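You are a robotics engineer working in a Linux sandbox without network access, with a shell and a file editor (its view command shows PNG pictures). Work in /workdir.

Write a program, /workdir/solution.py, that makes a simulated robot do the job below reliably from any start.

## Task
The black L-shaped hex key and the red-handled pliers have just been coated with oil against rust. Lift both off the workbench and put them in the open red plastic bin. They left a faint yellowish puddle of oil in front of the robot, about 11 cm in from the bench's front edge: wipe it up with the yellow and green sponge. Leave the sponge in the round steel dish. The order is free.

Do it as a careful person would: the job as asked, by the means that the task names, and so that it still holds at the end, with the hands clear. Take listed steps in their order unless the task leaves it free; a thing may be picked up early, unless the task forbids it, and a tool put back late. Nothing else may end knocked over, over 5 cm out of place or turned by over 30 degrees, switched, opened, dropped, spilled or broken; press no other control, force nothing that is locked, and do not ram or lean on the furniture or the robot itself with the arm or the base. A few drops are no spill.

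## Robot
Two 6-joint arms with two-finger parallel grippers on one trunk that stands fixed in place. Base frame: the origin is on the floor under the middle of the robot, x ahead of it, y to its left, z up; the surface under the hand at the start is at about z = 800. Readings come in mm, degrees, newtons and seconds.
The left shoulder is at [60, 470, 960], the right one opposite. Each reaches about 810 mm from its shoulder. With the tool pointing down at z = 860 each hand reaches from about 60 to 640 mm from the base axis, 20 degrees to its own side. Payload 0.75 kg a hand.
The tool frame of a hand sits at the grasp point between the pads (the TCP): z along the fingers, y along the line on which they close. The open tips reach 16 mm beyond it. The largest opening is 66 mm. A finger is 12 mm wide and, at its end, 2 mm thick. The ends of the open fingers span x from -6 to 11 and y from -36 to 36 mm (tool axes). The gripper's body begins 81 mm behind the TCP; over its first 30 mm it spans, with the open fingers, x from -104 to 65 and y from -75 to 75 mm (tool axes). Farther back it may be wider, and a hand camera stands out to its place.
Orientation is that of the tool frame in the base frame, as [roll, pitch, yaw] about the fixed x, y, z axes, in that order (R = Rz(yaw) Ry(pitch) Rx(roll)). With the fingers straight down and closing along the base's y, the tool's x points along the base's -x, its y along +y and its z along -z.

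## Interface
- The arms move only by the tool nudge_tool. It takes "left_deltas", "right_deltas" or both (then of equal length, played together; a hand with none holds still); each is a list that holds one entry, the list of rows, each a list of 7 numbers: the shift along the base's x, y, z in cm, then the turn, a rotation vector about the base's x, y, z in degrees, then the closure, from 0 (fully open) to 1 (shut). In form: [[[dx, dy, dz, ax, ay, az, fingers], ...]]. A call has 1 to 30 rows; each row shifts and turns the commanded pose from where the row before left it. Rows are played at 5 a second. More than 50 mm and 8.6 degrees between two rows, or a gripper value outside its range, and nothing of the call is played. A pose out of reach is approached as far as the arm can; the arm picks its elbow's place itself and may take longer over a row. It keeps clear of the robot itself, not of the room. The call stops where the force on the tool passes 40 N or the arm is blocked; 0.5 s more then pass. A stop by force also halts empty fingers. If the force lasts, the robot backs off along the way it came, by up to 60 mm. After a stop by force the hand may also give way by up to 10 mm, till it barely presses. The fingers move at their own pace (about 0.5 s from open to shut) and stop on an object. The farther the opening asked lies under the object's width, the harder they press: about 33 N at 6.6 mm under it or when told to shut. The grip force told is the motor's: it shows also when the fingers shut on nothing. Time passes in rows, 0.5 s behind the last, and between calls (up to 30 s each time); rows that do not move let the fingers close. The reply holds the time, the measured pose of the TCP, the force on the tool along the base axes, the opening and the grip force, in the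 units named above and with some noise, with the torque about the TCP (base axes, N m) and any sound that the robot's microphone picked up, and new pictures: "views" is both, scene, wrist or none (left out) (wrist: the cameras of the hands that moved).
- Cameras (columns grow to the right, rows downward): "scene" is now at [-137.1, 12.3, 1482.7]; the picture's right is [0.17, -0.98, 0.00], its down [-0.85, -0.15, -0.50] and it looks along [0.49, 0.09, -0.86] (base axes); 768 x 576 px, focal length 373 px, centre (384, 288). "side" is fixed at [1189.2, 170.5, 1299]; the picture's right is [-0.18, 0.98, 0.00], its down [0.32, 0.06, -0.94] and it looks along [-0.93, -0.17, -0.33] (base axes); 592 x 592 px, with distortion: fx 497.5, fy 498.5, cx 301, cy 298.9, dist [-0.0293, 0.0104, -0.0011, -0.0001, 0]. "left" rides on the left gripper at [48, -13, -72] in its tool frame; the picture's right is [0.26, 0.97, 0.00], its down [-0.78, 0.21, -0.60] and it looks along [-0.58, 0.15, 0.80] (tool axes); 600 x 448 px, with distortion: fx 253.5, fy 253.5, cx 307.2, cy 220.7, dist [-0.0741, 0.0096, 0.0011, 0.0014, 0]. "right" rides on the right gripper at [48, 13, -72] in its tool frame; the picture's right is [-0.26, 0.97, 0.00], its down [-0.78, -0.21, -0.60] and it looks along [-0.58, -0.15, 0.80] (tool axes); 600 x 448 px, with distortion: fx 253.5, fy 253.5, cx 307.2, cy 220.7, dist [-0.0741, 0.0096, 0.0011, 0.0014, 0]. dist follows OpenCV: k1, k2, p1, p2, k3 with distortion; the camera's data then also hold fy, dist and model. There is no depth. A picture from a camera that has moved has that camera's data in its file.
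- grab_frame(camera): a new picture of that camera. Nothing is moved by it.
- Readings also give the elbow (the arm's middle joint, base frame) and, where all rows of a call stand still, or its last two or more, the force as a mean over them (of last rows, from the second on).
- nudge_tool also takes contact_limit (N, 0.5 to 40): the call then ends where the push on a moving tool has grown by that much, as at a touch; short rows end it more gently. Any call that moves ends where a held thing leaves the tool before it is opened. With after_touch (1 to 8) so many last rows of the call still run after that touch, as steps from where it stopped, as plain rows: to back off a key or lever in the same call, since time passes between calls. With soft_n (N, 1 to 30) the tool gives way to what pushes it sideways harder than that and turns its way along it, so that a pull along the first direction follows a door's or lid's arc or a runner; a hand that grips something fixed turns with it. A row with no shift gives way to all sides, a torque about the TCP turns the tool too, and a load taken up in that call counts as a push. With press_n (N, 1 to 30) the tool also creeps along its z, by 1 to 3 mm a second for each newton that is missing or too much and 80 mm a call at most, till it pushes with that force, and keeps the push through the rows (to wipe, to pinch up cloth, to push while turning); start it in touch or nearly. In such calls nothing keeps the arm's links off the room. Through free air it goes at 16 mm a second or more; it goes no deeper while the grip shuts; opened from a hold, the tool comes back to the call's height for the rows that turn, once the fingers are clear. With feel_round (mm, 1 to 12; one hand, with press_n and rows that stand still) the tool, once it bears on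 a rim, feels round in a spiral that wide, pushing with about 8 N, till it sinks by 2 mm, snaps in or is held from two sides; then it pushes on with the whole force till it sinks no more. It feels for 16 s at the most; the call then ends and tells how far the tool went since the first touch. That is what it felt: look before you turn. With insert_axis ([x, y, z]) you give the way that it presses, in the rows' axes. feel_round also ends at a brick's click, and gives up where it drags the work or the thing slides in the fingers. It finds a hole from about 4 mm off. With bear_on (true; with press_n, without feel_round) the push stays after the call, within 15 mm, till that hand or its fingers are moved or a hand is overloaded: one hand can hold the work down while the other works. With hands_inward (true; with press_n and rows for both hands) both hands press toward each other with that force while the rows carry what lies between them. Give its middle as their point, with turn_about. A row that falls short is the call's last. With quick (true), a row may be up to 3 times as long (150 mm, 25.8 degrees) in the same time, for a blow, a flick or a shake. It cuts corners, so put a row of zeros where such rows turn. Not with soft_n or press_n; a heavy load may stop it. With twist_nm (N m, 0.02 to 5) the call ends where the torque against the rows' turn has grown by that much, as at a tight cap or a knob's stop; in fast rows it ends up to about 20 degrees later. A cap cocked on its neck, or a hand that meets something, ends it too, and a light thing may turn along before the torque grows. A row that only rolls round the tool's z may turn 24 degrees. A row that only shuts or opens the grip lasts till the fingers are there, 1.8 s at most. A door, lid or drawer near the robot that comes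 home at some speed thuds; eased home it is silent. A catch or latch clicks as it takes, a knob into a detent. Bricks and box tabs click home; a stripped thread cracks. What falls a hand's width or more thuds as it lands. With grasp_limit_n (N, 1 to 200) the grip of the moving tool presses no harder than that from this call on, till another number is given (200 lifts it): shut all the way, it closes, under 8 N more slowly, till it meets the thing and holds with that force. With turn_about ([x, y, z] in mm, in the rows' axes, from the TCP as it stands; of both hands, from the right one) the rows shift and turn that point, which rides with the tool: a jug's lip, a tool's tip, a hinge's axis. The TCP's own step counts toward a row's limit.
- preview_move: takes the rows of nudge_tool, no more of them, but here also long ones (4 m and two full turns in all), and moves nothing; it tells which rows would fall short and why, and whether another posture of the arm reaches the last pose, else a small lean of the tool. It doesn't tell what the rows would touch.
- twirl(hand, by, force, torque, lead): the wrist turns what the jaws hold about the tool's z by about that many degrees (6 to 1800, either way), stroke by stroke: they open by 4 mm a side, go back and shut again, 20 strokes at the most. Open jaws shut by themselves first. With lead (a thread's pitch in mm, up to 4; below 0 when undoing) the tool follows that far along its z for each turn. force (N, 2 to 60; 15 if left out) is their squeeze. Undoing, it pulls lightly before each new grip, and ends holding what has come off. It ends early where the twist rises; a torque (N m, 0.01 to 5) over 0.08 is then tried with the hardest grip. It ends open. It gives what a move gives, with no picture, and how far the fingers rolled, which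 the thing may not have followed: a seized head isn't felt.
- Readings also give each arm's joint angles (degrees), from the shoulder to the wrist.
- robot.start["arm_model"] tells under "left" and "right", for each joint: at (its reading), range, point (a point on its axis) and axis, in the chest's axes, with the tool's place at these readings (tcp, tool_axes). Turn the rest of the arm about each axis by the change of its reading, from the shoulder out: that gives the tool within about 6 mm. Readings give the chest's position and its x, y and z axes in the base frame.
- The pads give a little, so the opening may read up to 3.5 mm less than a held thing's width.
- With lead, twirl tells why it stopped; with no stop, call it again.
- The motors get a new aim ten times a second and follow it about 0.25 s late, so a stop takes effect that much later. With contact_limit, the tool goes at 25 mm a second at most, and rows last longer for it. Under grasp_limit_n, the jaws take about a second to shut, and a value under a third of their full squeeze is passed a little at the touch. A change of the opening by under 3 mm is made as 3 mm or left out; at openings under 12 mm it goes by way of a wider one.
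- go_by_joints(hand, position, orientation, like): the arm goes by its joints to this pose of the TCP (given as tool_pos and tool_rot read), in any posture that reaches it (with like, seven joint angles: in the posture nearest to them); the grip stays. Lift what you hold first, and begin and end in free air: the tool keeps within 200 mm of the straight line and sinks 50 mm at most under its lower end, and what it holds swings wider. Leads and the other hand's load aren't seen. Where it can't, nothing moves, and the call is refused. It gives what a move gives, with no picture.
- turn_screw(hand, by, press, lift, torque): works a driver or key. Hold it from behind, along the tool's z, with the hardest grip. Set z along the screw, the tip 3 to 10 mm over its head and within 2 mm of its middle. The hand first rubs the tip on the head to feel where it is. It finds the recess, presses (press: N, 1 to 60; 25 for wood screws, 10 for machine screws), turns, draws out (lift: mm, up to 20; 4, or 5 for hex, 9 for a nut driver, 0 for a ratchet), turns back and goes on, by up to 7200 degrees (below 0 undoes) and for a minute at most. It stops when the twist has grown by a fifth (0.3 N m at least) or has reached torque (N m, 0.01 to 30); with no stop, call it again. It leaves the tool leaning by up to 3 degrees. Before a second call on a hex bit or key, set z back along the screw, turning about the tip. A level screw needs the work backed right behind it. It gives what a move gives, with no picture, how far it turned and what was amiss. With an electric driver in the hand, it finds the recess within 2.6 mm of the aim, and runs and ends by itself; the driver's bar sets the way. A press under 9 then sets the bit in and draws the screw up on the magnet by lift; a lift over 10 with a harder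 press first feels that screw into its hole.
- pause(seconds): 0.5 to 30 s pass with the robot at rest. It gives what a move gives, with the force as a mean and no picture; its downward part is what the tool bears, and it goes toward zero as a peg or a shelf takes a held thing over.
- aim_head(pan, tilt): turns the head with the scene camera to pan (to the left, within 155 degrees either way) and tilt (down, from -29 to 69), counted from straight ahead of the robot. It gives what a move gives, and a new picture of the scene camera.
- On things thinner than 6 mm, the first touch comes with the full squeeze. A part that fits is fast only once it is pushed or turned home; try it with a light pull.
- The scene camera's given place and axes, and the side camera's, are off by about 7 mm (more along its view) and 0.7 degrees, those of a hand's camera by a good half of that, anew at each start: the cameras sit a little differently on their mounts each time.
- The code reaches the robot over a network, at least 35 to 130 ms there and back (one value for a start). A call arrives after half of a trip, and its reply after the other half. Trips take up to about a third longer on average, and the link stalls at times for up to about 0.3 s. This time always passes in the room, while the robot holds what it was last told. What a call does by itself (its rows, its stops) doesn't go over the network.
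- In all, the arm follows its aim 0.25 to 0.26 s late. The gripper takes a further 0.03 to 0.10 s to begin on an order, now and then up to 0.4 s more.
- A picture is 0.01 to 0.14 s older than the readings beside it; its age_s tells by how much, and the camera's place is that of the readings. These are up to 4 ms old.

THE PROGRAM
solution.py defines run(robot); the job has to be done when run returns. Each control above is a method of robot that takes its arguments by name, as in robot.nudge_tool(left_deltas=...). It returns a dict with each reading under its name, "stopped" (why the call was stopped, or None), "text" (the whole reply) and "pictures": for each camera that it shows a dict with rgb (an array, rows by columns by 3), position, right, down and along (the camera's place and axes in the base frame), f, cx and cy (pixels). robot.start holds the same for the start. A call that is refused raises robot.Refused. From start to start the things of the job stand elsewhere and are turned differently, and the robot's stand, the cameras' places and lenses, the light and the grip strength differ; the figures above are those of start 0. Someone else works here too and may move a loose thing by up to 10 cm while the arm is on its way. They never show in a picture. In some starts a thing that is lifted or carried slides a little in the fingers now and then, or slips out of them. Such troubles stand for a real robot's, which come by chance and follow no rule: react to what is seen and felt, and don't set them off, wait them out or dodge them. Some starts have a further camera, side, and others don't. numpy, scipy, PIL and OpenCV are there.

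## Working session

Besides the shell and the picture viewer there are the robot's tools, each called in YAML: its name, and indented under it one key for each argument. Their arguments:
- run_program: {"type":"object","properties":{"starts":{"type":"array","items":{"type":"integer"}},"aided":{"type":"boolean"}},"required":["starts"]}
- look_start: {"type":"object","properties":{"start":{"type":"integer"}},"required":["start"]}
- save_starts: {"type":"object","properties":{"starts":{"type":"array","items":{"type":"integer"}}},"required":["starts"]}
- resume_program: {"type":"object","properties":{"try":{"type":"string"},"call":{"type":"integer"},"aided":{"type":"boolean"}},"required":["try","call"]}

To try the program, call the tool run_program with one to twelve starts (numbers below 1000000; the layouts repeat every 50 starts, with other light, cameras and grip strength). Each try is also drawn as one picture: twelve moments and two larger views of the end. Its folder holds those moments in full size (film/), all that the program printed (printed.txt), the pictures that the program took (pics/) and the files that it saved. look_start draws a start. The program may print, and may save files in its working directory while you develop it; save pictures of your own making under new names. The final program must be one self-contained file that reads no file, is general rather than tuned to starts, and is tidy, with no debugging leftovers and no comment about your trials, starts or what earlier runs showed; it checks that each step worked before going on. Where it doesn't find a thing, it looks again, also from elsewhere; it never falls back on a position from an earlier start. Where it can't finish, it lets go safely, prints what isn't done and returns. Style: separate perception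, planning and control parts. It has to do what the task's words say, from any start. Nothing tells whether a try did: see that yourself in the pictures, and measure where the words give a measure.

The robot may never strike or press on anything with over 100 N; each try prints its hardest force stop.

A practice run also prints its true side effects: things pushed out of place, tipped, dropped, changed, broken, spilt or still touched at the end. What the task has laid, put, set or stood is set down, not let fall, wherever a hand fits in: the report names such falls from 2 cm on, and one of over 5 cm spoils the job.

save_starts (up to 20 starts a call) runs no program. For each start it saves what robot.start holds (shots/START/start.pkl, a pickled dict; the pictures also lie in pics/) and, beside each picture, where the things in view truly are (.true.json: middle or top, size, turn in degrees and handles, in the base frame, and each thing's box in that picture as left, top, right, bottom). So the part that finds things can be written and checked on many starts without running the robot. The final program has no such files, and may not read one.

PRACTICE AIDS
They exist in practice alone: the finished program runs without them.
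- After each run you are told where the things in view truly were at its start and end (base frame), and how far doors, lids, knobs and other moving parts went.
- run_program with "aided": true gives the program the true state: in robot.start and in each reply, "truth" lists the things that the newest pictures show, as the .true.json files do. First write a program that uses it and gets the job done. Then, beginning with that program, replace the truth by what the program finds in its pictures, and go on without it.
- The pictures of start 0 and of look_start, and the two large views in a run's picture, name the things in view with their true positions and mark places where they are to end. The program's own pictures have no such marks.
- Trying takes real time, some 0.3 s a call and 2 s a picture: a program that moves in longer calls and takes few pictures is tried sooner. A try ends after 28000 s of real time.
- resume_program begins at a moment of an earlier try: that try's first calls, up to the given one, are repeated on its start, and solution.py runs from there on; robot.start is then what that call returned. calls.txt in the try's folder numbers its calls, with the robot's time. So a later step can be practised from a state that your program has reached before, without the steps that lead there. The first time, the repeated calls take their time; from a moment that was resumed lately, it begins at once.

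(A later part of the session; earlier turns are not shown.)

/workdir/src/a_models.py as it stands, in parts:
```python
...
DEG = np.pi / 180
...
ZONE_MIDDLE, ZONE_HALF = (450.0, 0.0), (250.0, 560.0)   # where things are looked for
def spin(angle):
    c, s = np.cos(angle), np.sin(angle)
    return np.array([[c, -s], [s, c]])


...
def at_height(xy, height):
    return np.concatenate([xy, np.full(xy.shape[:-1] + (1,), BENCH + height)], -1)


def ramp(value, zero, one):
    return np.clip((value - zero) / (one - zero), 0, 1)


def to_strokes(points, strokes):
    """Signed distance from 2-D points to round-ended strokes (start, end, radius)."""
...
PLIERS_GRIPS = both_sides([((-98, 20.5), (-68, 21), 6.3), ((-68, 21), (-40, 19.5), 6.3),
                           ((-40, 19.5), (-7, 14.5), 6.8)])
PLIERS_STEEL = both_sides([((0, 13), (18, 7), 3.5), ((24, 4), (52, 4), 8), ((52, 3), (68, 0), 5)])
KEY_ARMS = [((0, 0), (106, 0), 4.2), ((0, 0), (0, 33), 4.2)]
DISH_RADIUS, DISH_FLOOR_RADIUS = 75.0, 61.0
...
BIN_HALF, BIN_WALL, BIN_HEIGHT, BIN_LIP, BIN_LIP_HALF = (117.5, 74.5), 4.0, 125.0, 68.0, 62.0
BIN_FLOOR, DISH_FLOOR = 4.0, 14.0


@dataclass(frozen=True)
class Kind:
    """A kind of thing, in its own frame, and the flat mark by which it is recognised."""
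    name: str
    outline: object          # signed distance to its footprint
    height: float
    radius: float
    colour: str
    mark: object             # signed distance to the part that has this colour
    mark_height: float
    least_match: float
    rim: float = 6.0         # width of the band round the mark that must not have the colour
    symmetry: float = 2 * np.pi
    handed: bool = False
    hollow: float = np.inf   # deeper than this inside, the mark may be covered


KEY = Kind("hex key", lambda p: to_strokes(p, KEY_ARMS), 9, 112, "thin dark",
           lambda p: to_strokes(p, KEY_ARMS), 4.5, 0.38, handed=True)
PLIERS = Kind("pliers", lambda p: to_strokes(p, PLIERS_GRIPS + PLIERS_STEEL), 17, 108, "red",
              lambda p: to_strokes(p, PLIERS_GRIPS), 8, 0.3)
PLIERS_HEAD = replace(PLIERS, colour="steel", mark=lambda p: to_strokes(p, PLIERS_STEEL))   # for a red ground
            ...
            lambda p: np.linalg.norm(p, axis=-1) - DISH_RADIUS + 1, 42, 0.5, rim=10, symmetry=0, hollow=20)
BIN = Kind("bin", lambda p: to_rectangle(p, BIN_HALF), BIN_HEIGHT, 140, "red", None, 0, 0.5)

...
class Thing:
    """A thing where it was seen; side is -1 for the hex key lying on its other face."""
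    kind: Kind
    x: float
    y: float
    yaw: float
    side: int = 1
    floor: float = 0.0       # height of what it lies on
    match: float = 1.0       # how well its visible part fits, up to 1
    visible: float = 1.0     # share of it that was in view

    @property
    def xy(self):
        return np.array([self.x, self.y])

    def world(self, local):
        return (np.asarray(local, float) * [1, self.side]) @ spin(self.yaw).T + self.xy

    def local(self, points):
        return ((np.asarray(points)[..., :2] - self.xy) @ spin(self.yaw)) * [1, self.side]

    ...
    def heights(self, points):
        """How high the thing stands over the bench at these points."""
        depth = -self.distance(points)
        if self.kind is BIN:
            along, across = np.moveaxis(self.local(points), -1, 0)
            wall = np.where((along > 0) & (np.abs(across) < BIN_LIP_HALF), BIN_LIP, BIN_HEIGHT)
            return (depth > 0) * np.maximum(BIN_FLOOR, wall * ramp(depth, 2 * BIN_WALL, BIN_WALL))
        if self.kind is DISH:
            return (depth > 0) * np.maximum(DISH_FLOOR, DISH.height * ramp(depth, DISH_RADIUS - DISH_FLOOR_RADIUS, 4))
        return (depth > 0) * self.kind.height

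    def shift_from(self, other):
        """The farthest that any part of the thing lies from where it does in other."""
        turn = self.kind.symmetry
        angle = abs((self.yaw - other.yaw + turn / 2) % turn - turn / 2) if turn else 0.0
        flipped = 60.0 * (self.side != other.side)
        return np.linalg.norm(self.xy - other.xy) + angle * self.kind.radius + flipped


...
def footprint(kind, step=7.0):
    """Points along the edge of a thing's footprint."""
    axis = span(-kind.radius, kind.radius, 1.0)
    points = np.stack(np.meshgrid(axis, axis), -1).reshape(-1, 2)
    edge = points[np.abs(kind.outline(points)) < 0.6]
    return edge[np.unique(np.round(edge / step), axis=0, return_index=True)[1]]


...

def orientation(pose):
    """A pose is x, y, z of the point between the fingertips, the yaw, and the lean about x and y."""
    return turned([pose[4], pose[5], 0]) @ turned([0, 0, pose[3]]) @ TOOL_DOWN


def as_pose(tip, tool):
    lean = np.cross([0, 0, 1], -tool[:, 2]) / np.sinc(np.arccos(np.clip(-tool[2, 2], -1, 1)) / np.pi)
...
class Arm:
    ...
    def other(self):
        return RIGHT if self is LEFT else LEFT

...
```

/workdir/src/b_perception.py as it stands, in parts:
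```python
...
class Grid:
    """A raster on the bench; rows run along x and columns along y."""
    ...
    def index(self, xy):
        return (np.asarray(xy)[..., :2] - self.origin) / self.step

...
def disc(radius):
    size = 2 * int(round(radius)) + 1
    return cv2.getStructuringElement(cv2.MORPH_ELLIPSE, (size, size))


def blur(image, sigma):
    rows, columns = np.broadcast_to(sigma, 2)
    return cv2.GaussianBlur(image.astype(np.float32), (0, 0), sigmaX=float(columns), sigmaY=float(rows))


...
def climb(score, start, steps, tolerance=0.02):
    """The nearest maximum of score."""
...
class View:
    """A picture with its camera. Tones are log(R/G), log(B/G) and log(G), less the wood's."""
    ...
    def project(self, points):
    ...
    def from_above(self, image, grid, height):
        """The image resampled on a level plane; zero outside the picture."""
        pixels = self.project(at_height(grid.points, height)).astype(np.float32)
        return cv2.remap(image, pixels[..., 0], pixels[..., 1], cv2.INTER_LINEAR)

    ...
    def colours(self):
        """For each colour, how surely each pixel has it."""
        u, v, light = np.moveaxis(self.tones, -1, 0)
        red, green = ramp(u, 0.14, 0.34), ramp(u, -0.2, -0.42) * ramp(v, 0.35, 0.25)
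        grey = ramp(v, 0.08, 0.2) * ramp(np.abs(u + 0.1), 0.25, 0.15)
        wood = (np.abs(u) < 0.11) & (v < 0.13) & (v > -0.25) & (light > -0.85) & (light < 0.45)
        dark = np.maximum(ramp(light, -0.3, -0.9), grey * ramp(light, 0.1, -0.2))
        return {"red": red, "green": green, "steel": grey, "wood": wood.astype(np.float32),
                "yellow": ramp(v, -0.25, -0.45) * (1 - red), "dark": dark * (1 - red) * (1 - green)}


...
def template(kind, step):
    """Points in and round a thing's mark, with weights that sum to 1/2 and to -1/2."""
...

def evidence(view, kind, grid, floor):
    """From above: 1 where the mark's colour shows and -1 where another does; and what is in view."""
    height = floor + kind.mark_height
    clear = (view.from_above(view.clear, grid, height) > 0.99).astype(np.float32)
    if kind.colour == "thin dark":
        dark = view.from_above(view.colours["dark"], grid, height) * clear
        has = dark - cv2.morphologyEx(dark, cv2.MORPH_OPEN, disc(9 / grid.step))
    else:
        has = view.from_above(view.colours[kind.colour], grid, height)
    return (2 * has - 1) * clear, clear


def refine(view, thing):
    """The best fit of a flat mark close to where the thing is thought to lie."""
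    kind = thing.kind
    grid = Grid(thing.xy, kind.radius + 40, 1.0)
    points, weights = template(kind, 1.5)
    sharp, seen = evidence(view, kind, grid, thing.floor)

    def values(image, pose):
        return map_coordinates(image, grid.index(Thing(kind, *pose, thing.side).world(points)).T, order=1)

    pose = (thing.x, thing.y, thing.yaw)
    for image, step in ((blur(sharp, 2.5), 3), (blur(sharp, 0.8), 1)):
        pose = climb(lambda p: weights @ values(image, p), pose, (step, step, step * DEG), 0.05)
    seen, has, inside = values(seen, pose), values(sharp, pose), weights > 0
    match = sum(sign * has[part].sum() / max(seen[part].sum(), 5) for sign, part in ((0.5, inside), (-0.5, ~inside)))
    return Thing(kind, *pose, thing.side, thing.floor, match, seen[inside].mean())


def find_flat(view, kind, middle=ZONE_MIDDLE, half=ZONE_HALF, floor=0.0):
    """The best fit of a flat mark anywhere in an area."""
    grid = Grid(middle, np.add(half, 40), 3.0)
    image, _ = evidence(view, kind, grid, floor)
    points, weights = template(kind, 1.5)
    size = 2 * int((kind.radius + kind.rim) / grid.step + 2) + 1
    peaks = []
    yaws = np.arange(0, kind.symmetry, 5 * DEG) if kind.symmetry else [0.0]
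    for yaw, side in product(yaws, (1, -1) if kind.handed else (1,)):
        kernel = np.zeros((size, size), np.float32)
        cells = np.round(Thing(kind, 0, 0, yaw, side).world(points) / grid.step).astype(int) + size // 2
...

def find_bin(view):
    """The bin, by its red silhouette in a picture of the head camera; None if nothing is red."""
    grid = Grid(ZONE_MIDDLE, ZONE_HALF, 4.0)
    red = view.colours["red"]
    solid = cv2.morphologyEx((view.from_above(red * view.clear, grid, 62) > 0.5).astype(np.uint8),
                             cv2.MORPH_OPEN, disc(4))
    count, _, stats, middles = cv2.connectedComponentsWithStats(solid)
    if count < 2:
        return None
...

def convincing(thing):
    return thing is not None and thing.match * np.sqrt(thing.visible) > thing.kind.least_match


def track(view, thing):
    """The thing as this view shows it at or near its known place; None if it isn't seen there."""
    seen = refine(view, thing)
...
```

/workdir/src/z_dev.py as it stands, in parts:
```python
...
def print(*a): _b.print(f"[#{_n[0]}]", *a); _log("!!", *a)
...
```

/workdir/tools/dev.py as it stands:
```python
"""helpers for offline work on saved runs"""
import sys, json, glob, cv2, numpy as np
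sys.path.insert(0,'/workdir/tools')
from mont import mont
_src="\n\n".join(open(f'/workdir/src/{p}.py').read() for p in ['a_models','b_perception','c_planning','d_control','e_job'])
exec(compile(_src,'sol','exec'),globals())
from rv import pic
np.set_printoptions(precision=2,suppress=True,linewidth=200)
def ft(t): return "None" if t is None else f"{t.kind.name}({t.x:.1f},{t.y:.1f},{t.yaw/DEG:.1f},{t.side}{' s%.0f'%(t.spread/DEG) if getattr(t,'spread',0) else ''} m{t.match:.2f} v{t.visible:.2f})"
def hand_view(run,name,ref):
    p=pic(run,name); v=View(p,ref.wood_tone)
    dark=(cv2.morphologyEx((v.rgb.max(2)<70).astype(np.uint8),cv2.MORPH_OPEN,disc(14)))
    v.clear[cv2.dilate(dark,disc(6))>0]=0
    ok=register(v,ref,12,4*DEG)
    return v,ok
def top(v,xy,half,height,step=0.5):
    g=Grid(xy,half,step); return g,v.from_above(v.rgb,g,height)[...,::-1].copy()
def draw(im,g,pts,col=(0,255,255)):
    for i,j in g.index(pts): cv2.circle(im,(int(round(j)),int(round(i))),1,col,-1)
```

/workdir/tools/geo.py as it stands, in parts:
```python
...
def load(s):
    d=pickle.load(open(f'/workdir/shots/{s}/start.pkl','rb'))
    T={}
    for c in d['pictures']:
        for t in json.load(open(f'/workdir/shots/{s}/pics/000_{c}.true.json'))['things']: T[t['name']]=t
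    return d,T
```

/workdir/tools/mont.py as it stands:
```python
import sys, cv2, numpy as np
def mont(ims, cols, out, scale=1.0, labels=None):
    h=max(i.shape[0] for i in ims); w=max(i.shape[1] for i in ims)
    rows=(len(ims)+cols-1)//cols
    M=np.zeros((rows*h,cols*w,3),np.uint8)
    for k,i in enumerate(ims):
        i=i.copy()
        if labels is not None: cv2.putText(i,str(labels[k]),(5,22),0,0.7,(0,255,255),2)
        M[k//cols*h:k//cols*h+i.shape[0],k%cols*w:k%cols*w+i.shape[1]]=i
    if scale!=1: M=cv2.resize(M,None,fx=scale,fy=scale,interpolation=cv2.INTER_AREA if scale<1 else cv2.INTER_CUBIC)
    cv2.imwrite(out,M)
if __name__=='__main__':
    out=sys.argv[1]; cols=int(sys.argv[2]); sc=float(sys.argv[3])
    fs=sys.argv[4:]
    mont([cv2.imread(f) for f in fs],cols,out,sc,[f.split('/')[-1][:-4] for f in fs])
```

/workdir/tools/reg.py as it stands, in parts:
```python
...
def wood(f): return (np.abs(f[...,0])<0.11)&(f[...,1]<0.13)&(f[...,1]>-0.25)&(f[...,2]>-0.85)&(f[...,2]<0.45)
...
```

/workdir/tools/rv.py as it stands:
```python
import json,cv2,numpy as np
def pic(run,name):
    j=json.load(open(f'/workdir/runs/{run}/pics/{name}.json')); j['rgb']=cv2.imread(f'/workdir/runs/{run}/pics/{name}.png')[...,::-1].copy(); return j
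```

View /workdir/view/a.png

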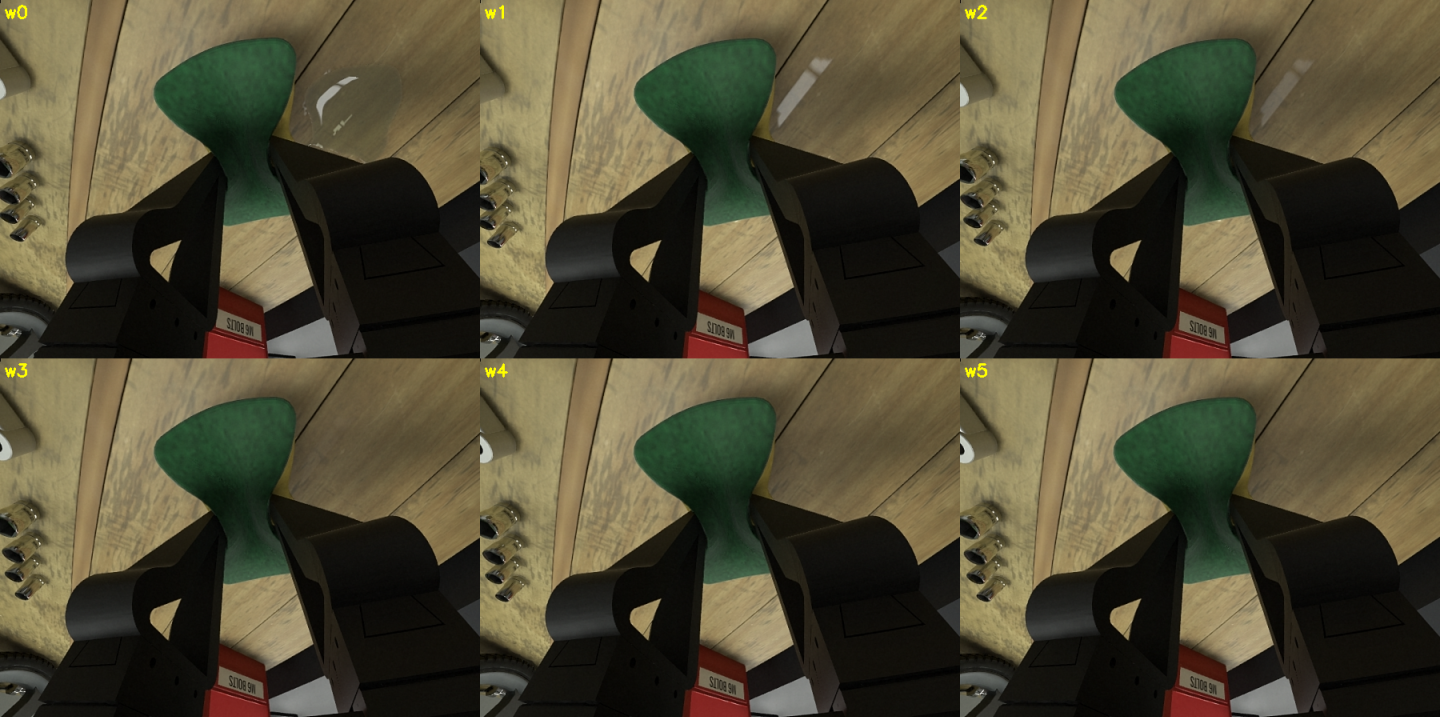

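```bash
cd /workdir && cat > tools/t1.py <<'E'
from dev import *
ims=[]
run='006_start1'; ref=View(pic(run,'006_scene'))
for name,th in [('042_left',Thing(PLIERS,418.5,-32,0)),('054_right',Thing(PLIERS,450,-35,45*DEG)),('069_left',Thing(PLIERS,450,-35,45*DEG))]:
    v,ok=hand_view(run,name,ref); print(ok)
    g=Grid((0,0),(110,80),0.33)
    px=v.project(at_height(th.world(g.points),9)).astype(np.float32)
    im=cv2.remap(v.rgb,px[...,0],px[...,1],cv2.INTER_CUBIC)[...,::-1].copy()
    for x in range(-100,101,20):
        i=int(g.index((x,0))[0]); cv2.line(im,(0,i),(20,i),(0,255,255),1); cv2.putText(im,str(x),(22,i+4),0,0.4,(0,255,255))
    for y in range(-60,61,20):
        j=int(g.index((0,y))[1]); cv2.line(im,(j,0),(j,15),(0,255,255),1); cv2.putText(im,str(y),(j-8,28),0,0.4,(0,255,255))
    if name=='042_left': draw(im,g,footprint(PLIERS,3.0))
    ims.append(im)
mont(ims,3,'/workdir/view/a.png')
E
cd tools && python3 t1.py
```

```text
True
True
True
```

View /workdir/view/a.png

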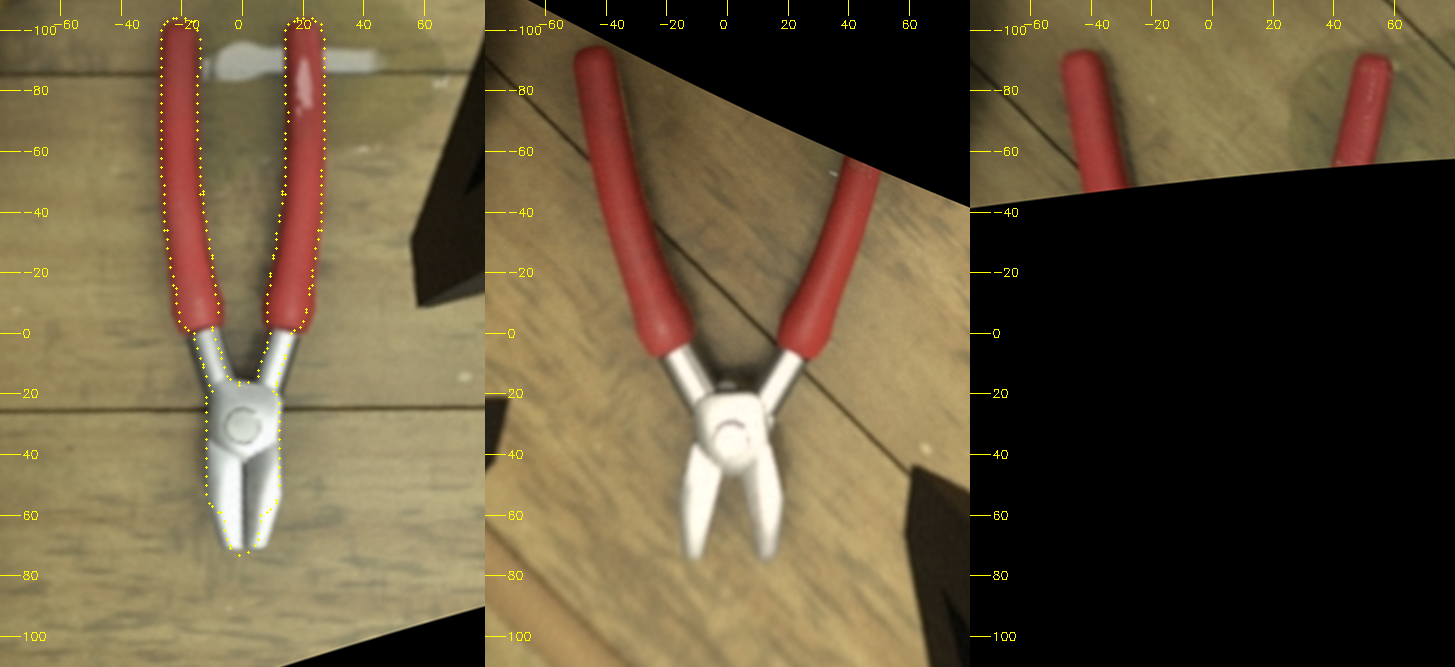

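```bash
cd /workdir && cp -r src src_v006 && cat tools/t_false.py tools/t_plan.py; sed -n 1,40p tools/geo.py
```

```text
import sys,time
sys.path.insert(0,'tools')
from geo import load
exec(open('src/a_models.py').read()+open('src/b_perception.py').read())
np.set_printoptions(precision=0,suppress=True,linewidth=200)
def robot_parts(d,h):
    R=Rotation.from_euler('xyz',d[h+'_tool_rot'],degrees=True).as_matrix(); p=np.array(d[h+'_tool_pos']); s=1 if h=='left' else -1
    cube=corners(*[(-35,35)]*3); el=np.array(d[h+'_elbow'])
    return [q@R.T+p for q in finger_parts(66)+body_parts(s)]+[np.vstack([cube+el,cube+e]) for e in (p-WRIST*R[:,2],np.array([60,470*s,960]))]
def solid(t):
    e=t.world(footprint(t.kind)); return np.vstack([at_height(e,0),at_height(e,t.kind.height)])
for s in range(30):
    d,T=load(s); v=View(d['pictures']['scene']); v.hide(robot_parts(d,'left')+robot_parts(d,'right'),6)
    b=find(v,BIN); v.hide(b.solids(),1)
    out=f'{s:2d}'
    for k in (KEY,PLIERS,SPONGE,DISH):
        f=find(v,k); c=v.clear.copy(); v.hide([solid(f)],5); g=find(v,k); v.clear=c
        out+=f" |{k.name[:3]} {f.match:.2f} {f.visible:.1f} false {g.match:.2f} {g.visible:.1f} {g.xy}"
    print(out)
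import sys,time
sys.path.insert(0,'tools')
from geo import load
exec("\n".join(open(f'src/{p}.py').read() for p in ['a_models','b_perception','c_planning']))
np.set_printoptions(precision=0,suppress=True,linewidth=200)
def fg(p):
    if not p: return 'NONE'
    g=p.grip; return f"{p.arm.name[0]} {g.point} t{g.turn/DEG:.0f} l{g.lean/DEG:.0f} r{g.roll/DEG:.0f} o{g.opening} c{p.cost:.1f}"
def things_of(T):
    c=T['sponge']['corners']; e=np.diff(np.array(c)[:3,:2],axis=0); e=e[np.argmax(np.linalg.norm(e,axis=1))]
    out={}
    for k,n,loc,yaw,side in ((BIN,'parts bin',(0,0),T['parts bin']['yaw']-90,1),(KEY,'hex key',(53,16.5),T['hex key']['yaw']+90,-1),(PLIERS,'pliers',(-17,-7),T['pliers']['yaw'],1),(SPONGE,'sponge',(0,0),np.degrees(np.arctan2(e[1],e[0])),1),(DISH,'steel parts dish',(0,0),0,1)):
        t=Thing(k,0,0,yaw*DEG,side); out[k]=Thing(k,*(T[n]['centre'][:2]-t.world(loc)),yaw*DEG,side)
    return out
if __name__=='__main__':
  for s in map(int,sys.argv[1:]):
    d,T=load(s); th=things_of(T)
    ground=[((GROUND.points[...,0]>222)&(GROUND.points[...,0]<900)).astype(np.float32),np.zeros(GROUND.shape,np.float32)]
    oil=th[PLIERS].world(np.array([-97,22])+Grid((0,0),40,5).points.reshape(-1,2)); oil=oil[np.linalg.norm(oil-oil.mean(0),axis=1)<42]
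    out=f'{s:2d}'
    for kind in (KEY,PLIERS):
        t0=time.time(); thing=th.pop(kind); terrain=Terrain(*ground,th.values())
        picks=[p for arm in (LEFT,RIGHT) for p in plan_picks(arm,thing,terrain,4)]
        res=[(p,plan_delivery(p.arm,p.grip,th[BIN],terrain,thing.xy)) for p in picks]
        if not res: out+=' | NO PICK'; continue
        p,q=min(res,key=lambda r:r[0].cost+r[1].cost)
        out+=f" | {fg(p)} -> {q.cost:.1f} "+(f"{'bin' if th[BIN].distance(q.pose[:2])<0 else 'relay'} {q.pose[:3]} {q.pose[3:]/DEG}" if q else '')+f" {time.time()-t0:.0f}s"
    t0=time.time(); thing=th.pop(SPONGE); terrain=Terrain(*ground,th.values())
    res=[(p,plan_wipe(p.arm,p.grip,oil,terrain),plan_dish(p.arm,p.grip,th[DISH],terrain)) for arm in (LEFT,RIGHT) for p in plan_picks(arm,thing,terrain,10)]
    p,w,q=min(res,key=lambda r:sum(x.cost for x in r))
    print(out,f"| {fg(p)} wipe {w.cost:.1f} dish {q.cost:.1f} {time.time()-t0:.0f}s",flush=True)
import numpy as np, cv2, pickle, json
def project(cam, P):
    P=np.asarray(P,float); d=P-np.asarray(cam['position'])
    z=d@np.asarray(cam['along']); x=d@np.asarray(cam['right'])/z; y=d@np.asarray(cam['down'])/z
    if cam.get('dist') is not None:
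        k1,k2,p1,p2,k3=cam['dist']; r2=x*x+y*y; g=1+k1*r2+k2*r2*r2+k3*r2**3
        x,y=x*g+2*p1*x*y+p2*(r2+2*x*x), y*g+p1*(r2+2*y*y)+2*p2*x*y
    return np.stack([cam['f']*x+cam['cx'],cam.get('fy',cam['f'])*y+cam['cy']],-1)
def ortho(cam,x0,x1,y0,y1,res=1.0,z=800):
    xs=np.arange(x1,x0,-res); ys=np.arange(y1,y0,-res)
    X,Y=np.meshgrid(xs,ys,indexing='ij')
    uv=project(cam,np.stack([X,Y,np.full_like(X,z)],-1)).astype(np.float32)
    return cv2.remap(np.ascontiguousarray(cam['rgb']),uv[...,0],uv[...,1],cv2.INTER_CUBIC)
def load(s):
    d=pickle.load(open(f'/workdir/shots/{s}/start.pkl','rb'))
    T={}
    for c in d['pictures']:
        for t in json.load(open(f'/workdir/shots/{s}/pics/000_{c}.true.json'))['things']: T[t['name']]=t
    return d,T
```

```bash
cd /workdir && python3 - <<'E'
import re
p='src/a_models.py'; s=open(p).read()
s=s.replace('''KEY_ARMS = [''','''PLIERS_HINGE, PLIERS_SPREAD = 31.0, 25 * DEG
KEY_ARMS = [''')
s=s.replace('''BIN_FLOOR, DISH_FLOOR = 4.0, 14.0
''','''BIN_FLOOR, DISH_FLOOR = 4.0, 14.0


def spread_out(points, angle):
    """Points of the pliers with the two halves turned apart about the hinge by the angle."""
    if not angle:
        return points
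    x, y = points[..., 0] - PLIERS_HINGE, points[..., 1]
    bearing = np.maximum(np.arctan2(np.abs(y), np.abs(x)) + angle / 2, 0)
    ways = np.stack([np.sign(x) * np.cos(bearing), np.sign(y) * np.sin(bearing)], -1)
    return ways * np.hypot(x, y)[..., None] + (PLIERS_HINGE, 0)
''')
s=s.replace('''    handed: bool = False
''','''    handed: bool = False
    hinged: bool = False
''')
s=s.replace('''PLIERS = Kind("pliers", lambda p: to_strokes(p, PLIERS_GRIPS + PLIERS_STEEL), 17, 108, "red",
              lambda p: to_strokes(p, PLIERS_GRIPS), 8, 0.3)''','''PLIERS = Kind("pliers", lambda p: to_strokes(p, PLIERS_GRIPS + PLIERS_STEEL), 17, 112, "red",
              lambda p: to_strokes(p, PLIERS_GRIPS), 8, 0.3, hinged=True)''')
s=s.replace('''140, "red", None, 0, 0.5)''','''140, "red", None, 0, 0.5, symmetry=np.pi)''')
s=s.replace('''    floor: float = 0.0       # height of what it lies on
''','''    floor: float = 0.0       # height of what it lies on
    spread: float = 0.0      # how far the pliers are open
''')
s=s.replace('''        return (np.asarray(local, float) * [1, self.side]) @ spin(self.yaw).T + self.xy''','''        return spread_out(np.asarray(local, float) * [1, self.side], self.spread) @ spin(self.yaw).T + self.xy''')
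s=s.replace('''        return ((np.asarray(points)[..., :2] - self.xy) @ spin(self.yaw)) * [1, self.side]''','''        return spread_out((np.asarray(points)[..., :2] - self.xy) @ spin(self.yaw), -self.spread) * [1, self.side]''')
s=s.replace('''            along, across = np.moveaxis(self.local(points), -1, 0)
            wall = np.where((along > 0) & (np.abs(across) < BIN_LIP_HALF), BIN_LIP, BIN_HEIGHT)
            return (depth > 0) * np.maximum(BIN_FLOOR, wall * ramp(depth, 2 * BIN_WALL, BIN_WALL))''','''            return (depth > 0) * np.maximum(BIN_FLOOR, BIN_HEIGHT * ramp(depth, 2 * BIN_WALL, BIN_WALL))''')
s=s.replace('''        """How high the thing stands over the bench at these points."""''','''        """How high the thing stands over the bench at these points; both ends of the bin count as high."""''')
s=s.replace('''        flipped = 60.0 * (self.side != other.side)
''','''        angle += abs(self.spread - other.spread) / 2
        flipped = 60.0 * (self.side != other.side)
''')
s=s.replace("\n\n\n\n\ndef orientation","\n\n\ndef orientation")
open(p,'w').write(s)

p='src/b_perception.py'; s=open(p).read()
old=s[s.index("def evidence("):s.index("def find_bin(")]
new='''def evidence(view, kind, grid, floor):
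    """From above: 1 where the mark's colour shows and -1 where another does; and what is in view."""
    height = floor + kind.mark_height
    clear = (view.from_above(view.clear, grid, height) > 0.99).astype(np.float32)
    if kind.colour == "thin dark":
        red_light = view.from_above(view.tones[..., 0] + view.tones[..., 2], grid, height)
        darker = cv2.morphologyEx(red_light, cv2.MORPH_BLACKHAT, disc(10 / grid.step))
        grey = view.from_above(view.colours["steel"], grid, height)
        has = ramp(darker + 0.4 * grey, 0.3, 0.8)
    else:
        has = view.from_above(view.colours[kind.colour], grid, height)
    return (2 * has - 1) * clear, clear


def refine(view, thing):
    """The best fit of a flat mark close to where the thing is thought to lie.

    What the part in view leaves open stays as it was."""
    kind = thing.kind
    grid = Grid(thing.xy, kind.radius + 40, 1.0)
    points, weights = template(kind, 1.5)
    sharp, seen = evidence(view, kind, grid, thing.floor)
    inside = weights > 0

    def placed(pose):
        return Thing(kind, *pose[:3], thing.side, thing.floor, np.clip(pose[3], 0, PLIERS_SPREAD) * kind.hinged)

    def fit(image, pose):
        cells = grid.index(placed(pose).world(points)).T
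        has, shows = (map_coordinates(layer, cells, order=1) for layer in (image, seen))
        shares = [has[part].sum() / max(shows[part].sum(), 0.15 * part.sum()) for part in (inside, ~inside)]
        return (shares[0] - shares[1]) / 2, shows[inside].mean()

    def score(image, pose):
        return fit(image, pose)[0] - (placed(pose).shift_from(thing) / 80) ** 2 - 1e-3 * abs(pose[3] - thing.spread)

    pose = (thing.x, thing.y, thing.yaw, thing.spread)
    for image, step in ((blur(sharp, 2.5), 3), (blur(sharp, 0.8), 1)):
        pose = climb(lambda p: score(image, p), pose, (step, step, step * DEG, 2 * step * DEG), 0.05)
    match, visible = fit(sharp, pose)
    return replace(placed(pose), match=match, visible=visible)


def find_flat(view, kind, middle=ZONE_MIDDLE, half=ZONE_HALF, floor=0.0):
    """The best fit of a flat mark anywhere in an area."""
    grid = Grid(middle, np.add(half, 40), 3.0)
    image, _ = evidence(view, kind, grid, floor)
    points, weights = template(kind, 1.5)
    size = 2 * int((kind.radius + kind.rim + 10) / grid.step) + 1
    peaks = []
    for yaw, side, spread in product(np.arange(0, kind.symmetry, 5 * DEG) if kind.symmetry else [0.0],
                                     (1, -1) if kind.handed else (1,),
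                                     np.linspace(0, PLIERS_SPREAD, 4 if kind.hinged else 1)):
        shape, kernel = Thing(kind, 0, 0, yaw, side, floor, spread), np.zeros((size, size), np.float32)
        np.add.at(kernel, tuple(np.round(shape.world(points) / grid.step).astype(int).T + size // 2), weights)
        score = cv2.filter2D(image, -1, kernel, borderType=cv2.BORDER_CONSTANT)
        best = np.unravel_index(score.argmax(), score.shape)
        x, y = grid.xy(best)
        peaks.append((score[best], replace(shape, x=x, y=y)))
    rivals = []
    for _, thing in sorted(peaks, key=lambda peak: -peak[0]):
        if len(rivals) < 3 and all(thing.shift_from(other) > 40 for other in rivals):
            rivals.append(thing)
    return max((refine(view, thing) for thing in rivals), key=lambda t: t.match * t.visible)


'''
s=s.replace(old,new)
s=s.replace('''        dark = np.maximum(ramp(light, -0.3, -0.9), grey * ramp(light, 0.1, -0.2))
        return {"red": red, "green": green, "steel": grey, "wood": wood.astype(np.float32),
                "yellow": ramp(v, -0.25, -0.45) * (1 - red), "dark": dark * (1 - red) * (1 - green)}''','''        return {"red": red, "green": green, "steel": grey, "wood": wood.astype(np.float32)}''')
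s=s.replace("\n\n\n\n\ndef convincing","\n\n\ndef convincing")
open(p,'w').write(s)
E
cat > tools/t2.py <<'E'
from dev import *
import time
ims=[]
for run,refn,name,th in [('006_start3','005_scene','011_right',Thing(KEY,613.3,-22.8,210.4*DEG,-1)),('006_start3','005_scene','020_right',Thing(KEY,613.3,-22.8,210.4*DEG,-1)),('006_start4','006_scene','010_left',Thing(KEY,467.9,52,307.6*DEG,-1)),('006_start4','006_scene','017_left',Thing(KEY,467.9,52,307.6*DEG,-1)),('006_start2','006_scene','047_left',Thing(KEY,322.7,313.9,13*DEG,-1,floor=6)),('006_start2','006_scene','041_left',Thing(KEY,322.7,313.9,13*DEG,-1,floor=6))]:
    ref=View(pic(run,refn)); v,ok=hand_view(run,name,ref)
    t=refine(v,th); print(ok,ft(t))
    g,im=top(v,t.world((50,10)),80,t.floor+4.5,0.7)
    draw(im,g,t.world(footprint(KEY,3.0)))
    ev,cl=evidence(v,KEY,g,t.floor)
    ims+= [im,cv2.cvtColor(((ev+1)*127).astype(np.uint8),cv2.COLOR_GRAY2BGR)]
mont(ims[0::2]+ims[1::2],6,'/workdir/view/a.png')
run='006_start1'; ref=View(pic(run,'006_scene'))
for name in ('042_left','044_left','054_right','056_right','061_right','053_scene','068_scene'):
    v=hand_view(run,name,ref)[0] if 'scene' not in name else View(pic(run,name))
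    t0=time.time(); print(name,ft(find_flat(v,PLIERS,(420,-30),120)),f'{time.time()-t0:.1f}s')
E
cd tools && python3 t2.py; cd ..; time python3 tools/t_false.py | cut -c1-110
```

```text
True hex key(618.2,-21.1,210.1,-1 m0.73 v0.86)
True hex key(614.9,-21.4,210.8,-1 m0.66 v0.78)
True hex key(471.2,49.6,307.6,-1 m0.77 v0.43)
True hex key(471.3,49.7,307.6,-1 m0.73 v0.60)
True hex key(322.2,313.7,12.1,-1 m0.88 v1.00)
True hex key(324.0,313.0,12.3,-1 m0.94 v0.81)
042_left pliers(418.7,-32.0,0.1,1 s0 m0.85 v1.00) 0.5s
044_left pliers(449.3,-31.2,44.0,1 s25 m0.83 v1.00) 0.5s
054_right pliers(451.1,-31.1,43.9,1 s25 m0.77 v0.82) 0.5s
056_right pliers(452.6,-30.5,42.2,1 s25 m0.72 v0.80) 0.5s
061_right pliers(450.9,-29.1,44.7,1 s25 m0.76 v0.63) 0.5s
053_scene pliers(447.5,-30.8,45.0,1 s25 m0.59 v1.00) 0.5s
068_scene pliers(448.5,-30.6,44.7,1 s25 m0.60 v1.00) 0.5s
 0 |hex 0.83 1.0 false 0.26 1.0 [499. -81.] |pli 0.73 1.0 false 0.50 0.0 [510. -86.] |spo 0.71 1.0 false 0.30 
 1 |hex 0.79 1.0 false 0.27 1.0 [496. -28.] |pli 0.72 1.0 false 0.49 0.0 [303. -44.] |spo 0.64 1.0 false 0.40 
 2 |hex 0.82 1.0 false 0.28 1.0 [629. -52.] |pli 0.49 1.0 false 0.48 0.0 [584. 467.] |spo 0.82 1.0 false 0.38 
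 3 |hex 0.79 1.0 false 0.30 1.0 [212. -10.] |pli 0.70 1.0 false 0.49 0.0 [ 572. -132.] |spo 0.60 1.0 false 0.4
 4 |hex 0.75 1.0 false 0.26 1.0 [505. -84.] |pli 0.72 1.0 false 0.47 0.0 [528. -89.] |spo 0.61 1.0 false 0.44 
 5 |hex 0.73 1.0 false 0.31 1.0 [620. -58.] |pli 0.75 1.0 false 0.49 0.0 [501. -75.] |spo 0.81 1.0 false 0.43 
 6 |hex 0.83 1.0 false 0.55 1.0 [ 185. -224.] |pli 0.78 1.0 false 0.47 0.0 [330. -75.] |spo 0.77 1.0 false 0.4
 7 |hex 0.87 1.0 false 0.29 1.0 [ 624. -126.] |pli 0.73 1.0 false 0.46 0.0 [ 520. -145.] |spo 0.78 1.0 false 0
 8 |hex 0.84 1.0 false 0.28 1.0 [633.  -7.] |pli 0.75 1.0 false 0.01 0.7 [422. 587.] |spo 0.69 1.0 false 0.37 
 9 |hex 0.79 1.0 false 0.29 1.0 [199. 287.] |pli 0.72 1.0 false 0.24 0.1 [577. 276.] |spo 0.65 1.0 false 0.29 
10 |hex 0.82 0.6 false 0.24 1.0 [720. -82.] |pli 0.76 1.0 false 0.50 0.0 [318. -92.] |spo 0.81 1.0 false 0.40 
11 |hex 0.71 1.0 false 0.47 1.0 [ 192. -209.] |pli 0.76 1.0 false 0.50 0.0 [541. -96.] |spo 0.73 1.0 false 0.4
12 |hex 0.78 0.7 false 0.29 1.0 [185. 513.] |pli 0.76 1.0 false 0.50 0.0 [310. -97.] |spo 0.70 1.0 false 0.38 
13 |hex 0.81 0.9 false 0.44 1.0 [ 195. -252.] |pli 0.52 1.0 false 0.49 0.0 [553. 192.] |spo 0.70 1.0 false 0.4
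14 |hex 0.73 1.0 false 0.26 1.0 [500. -27.] |pli 0.73 1.0 false 0.37 0.0 [602. 411.] |spo 0.66 1.0 false 0.40 
15 |hex 0.86 1.0 false 0.36 0.7 [199. 513.] |pli 0.68 1.0 false 0.46 0.0 [537. 178.] |spo 0.79 1.0 false 0.37 
16 |hex 0.77 0.7 false 0.34 1.0 [655. 516.] |pli 0.77 1.0 false 0.00 0.5 [173. 318.] |spo 0.92 1.0 false 0.45 
17 |hex 0.48 1.0 false 0.47 0.8 [ 188. -223.] |pli 0.73 1.0 false 0.49 0.0 [342. -89.] |spo 0.80 1.0 false 0.4
18 |hex 0.85 1.0 false 0.58 1.0 [ 194. -248.] |pli 0.75 1.0 false 0.50 0.0 [586. 180.] |spo 0.77 1.0 false 0.4
19 |hex 0.71 1.0 false 0.27 0.9 [724. -99.] |pli 0.71 1.0 false 0.45 0.0 [ 739. -492.] |spo 0.63 1.0 false 0.4
20 |hex 0.72 1.0 false 0.29 1.0 [493. -40.] |pli 0.74 1.0 false 0.48 0.0 [510. -44.] |spo 0.65 1.0 false 0.36 
21 |hex 0.85 1.0 false 0.29 1.0 [644. -64.] |pli 0.74 1.0 false 0.50 0.0 [302. -91.] |spo 0.72 1.0 false 0.40 
22 |hex 0.76 1.0 false 0.31 1.0 [ 419. -138.] |pli 0.56 1.0 false 0.47 0.0 [ 426. -153.] |spo 0.73 1.0 false 0
23 |hex 0.84 1.0 false 0.48 1.0 [192.  35.] |pli 0.77 1.0 false 0.49 0.0 [552. -30.] |spo 0.79 1.0 false 0.40 
24 |hex 0.84 0.7 false 0.56 1.0 [ 202. -250.] |pli 0.73 1.0 false 0.49 0.0 [ 733. -546.] |spo 0.72 1.0 false 0
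25 |hex 0.70 0.5 false 0.36 1.0 [238.   7.] |pli 0.70 1.0 false 0.48 0.0 [568. 446.] |spo 0.71 1.0 false 0.43 
26 |hex 0.79 1.0 false 0.54 1.0 [188. -81.] |pli 0.76 1.0 false 0.45 0.0 [556. -66.] |spo 0.84 1.0 false 0.38 
27 |hex 0.78 1.0 false 0.28 1.0 [487. -74.] |pli 0.72 1.0 false 0.34 0.0 [570. 396.] |spo 0.70 1.0 false 0.36 
28 |hex 0.83 1.0 false 0.25 1.0 [499. -10.] |pli 0.73 1.0 false 0.47 0.0 [518. -13.] |spo 0.69 1.0 false 0.42 
29 |hex 0.74 1.0 false 0.58 1.0 [ 200. -184.] |pli 0.75 1.0 false 0.47 0.0 [562. -13.] |spo 0.83 1.0 false 0.3
real	2m27.534s
user	2m27.267s
sys	0m0.452s
```

View /workdir/view/a.png

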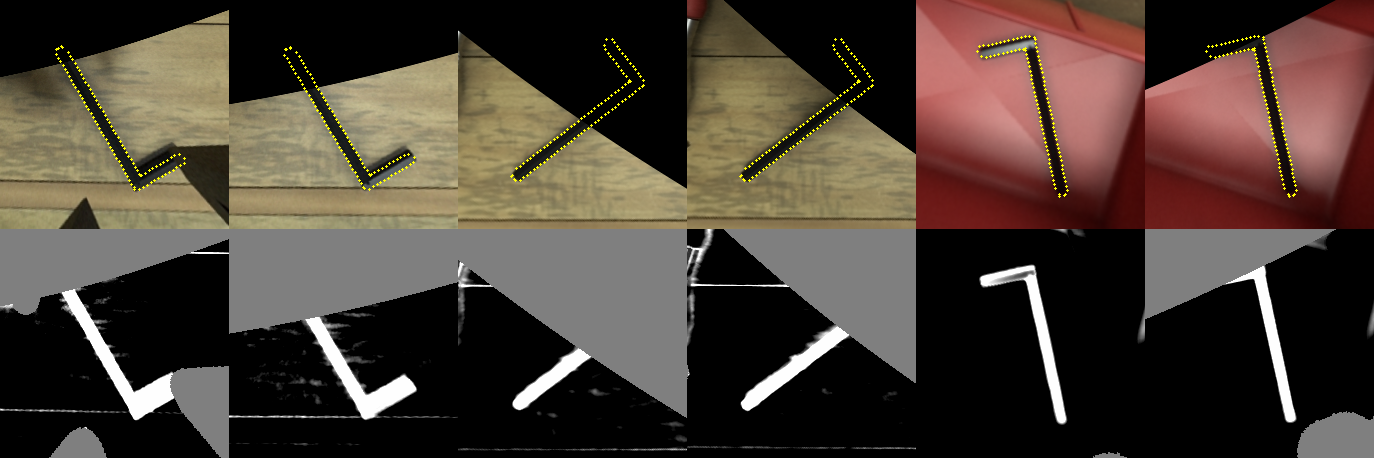

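```bash
cd /workdir && cat > tools/t3.py <<'E'
from dev import *
from geo import load
from t_plan import things_of
ims=[]
for s,xy in ((17,None),(25,None),(11,None),(18,(215,-230)),(29,(215,-170)),(23,(215,30))):
    d,T=load(s); v=View(d['pictures']['scene'])
    c=T['hex key']['centre'][:2] if xy is None else xy
    g,im=top(v,c,90,4.5,0.75)
    ev,cl=evidence(v,KEY,g,0)
    ims+=[im,cv2.cvtColor(((ev+1)*127).astype(np.uint8),cv2.COLOR_GRAY2BGR)]
mont(ims[0::2]+ims[1::2],6,'/workdir/view/a.png')
E
cd /workdir && PYTHONPATH=tools python3 tools/t3.py
```

```text
Traceback (most recent call last):
  File "/workdir/tools/t3.py", line 1, in <module>
    from dev import *
  File "/workdir/tools/dev.py", line 2, in <module>
    import sys, json, glob, cv2, numpy as np
ModuleNotFoundError: No module named 'cv2'
```

View /workdir/view/a.png

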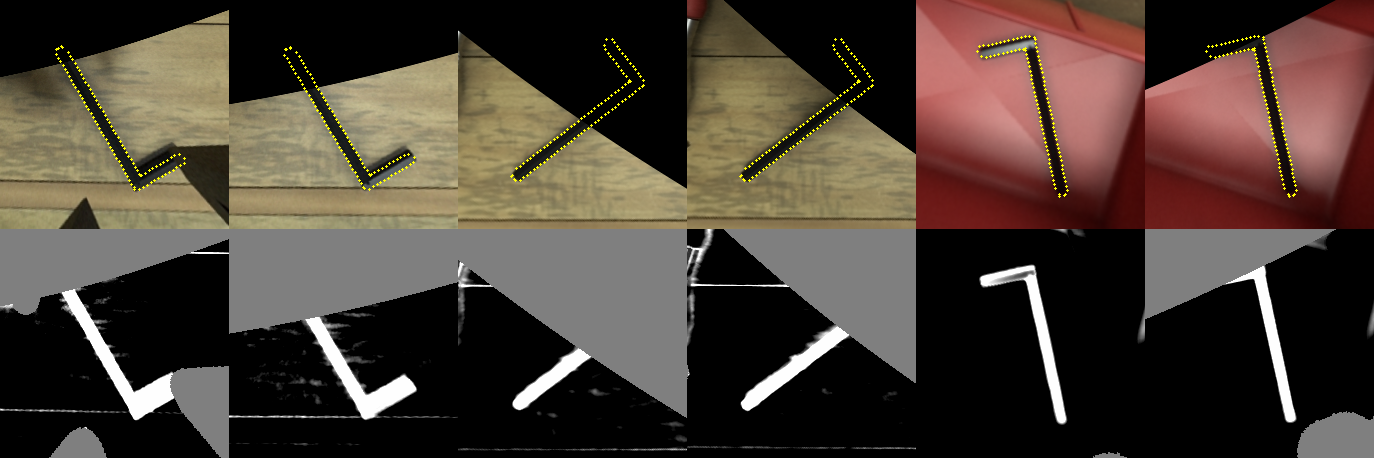

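```bash
cd /workdir && python3 tools/t3.py
```

```text
(no output)
```

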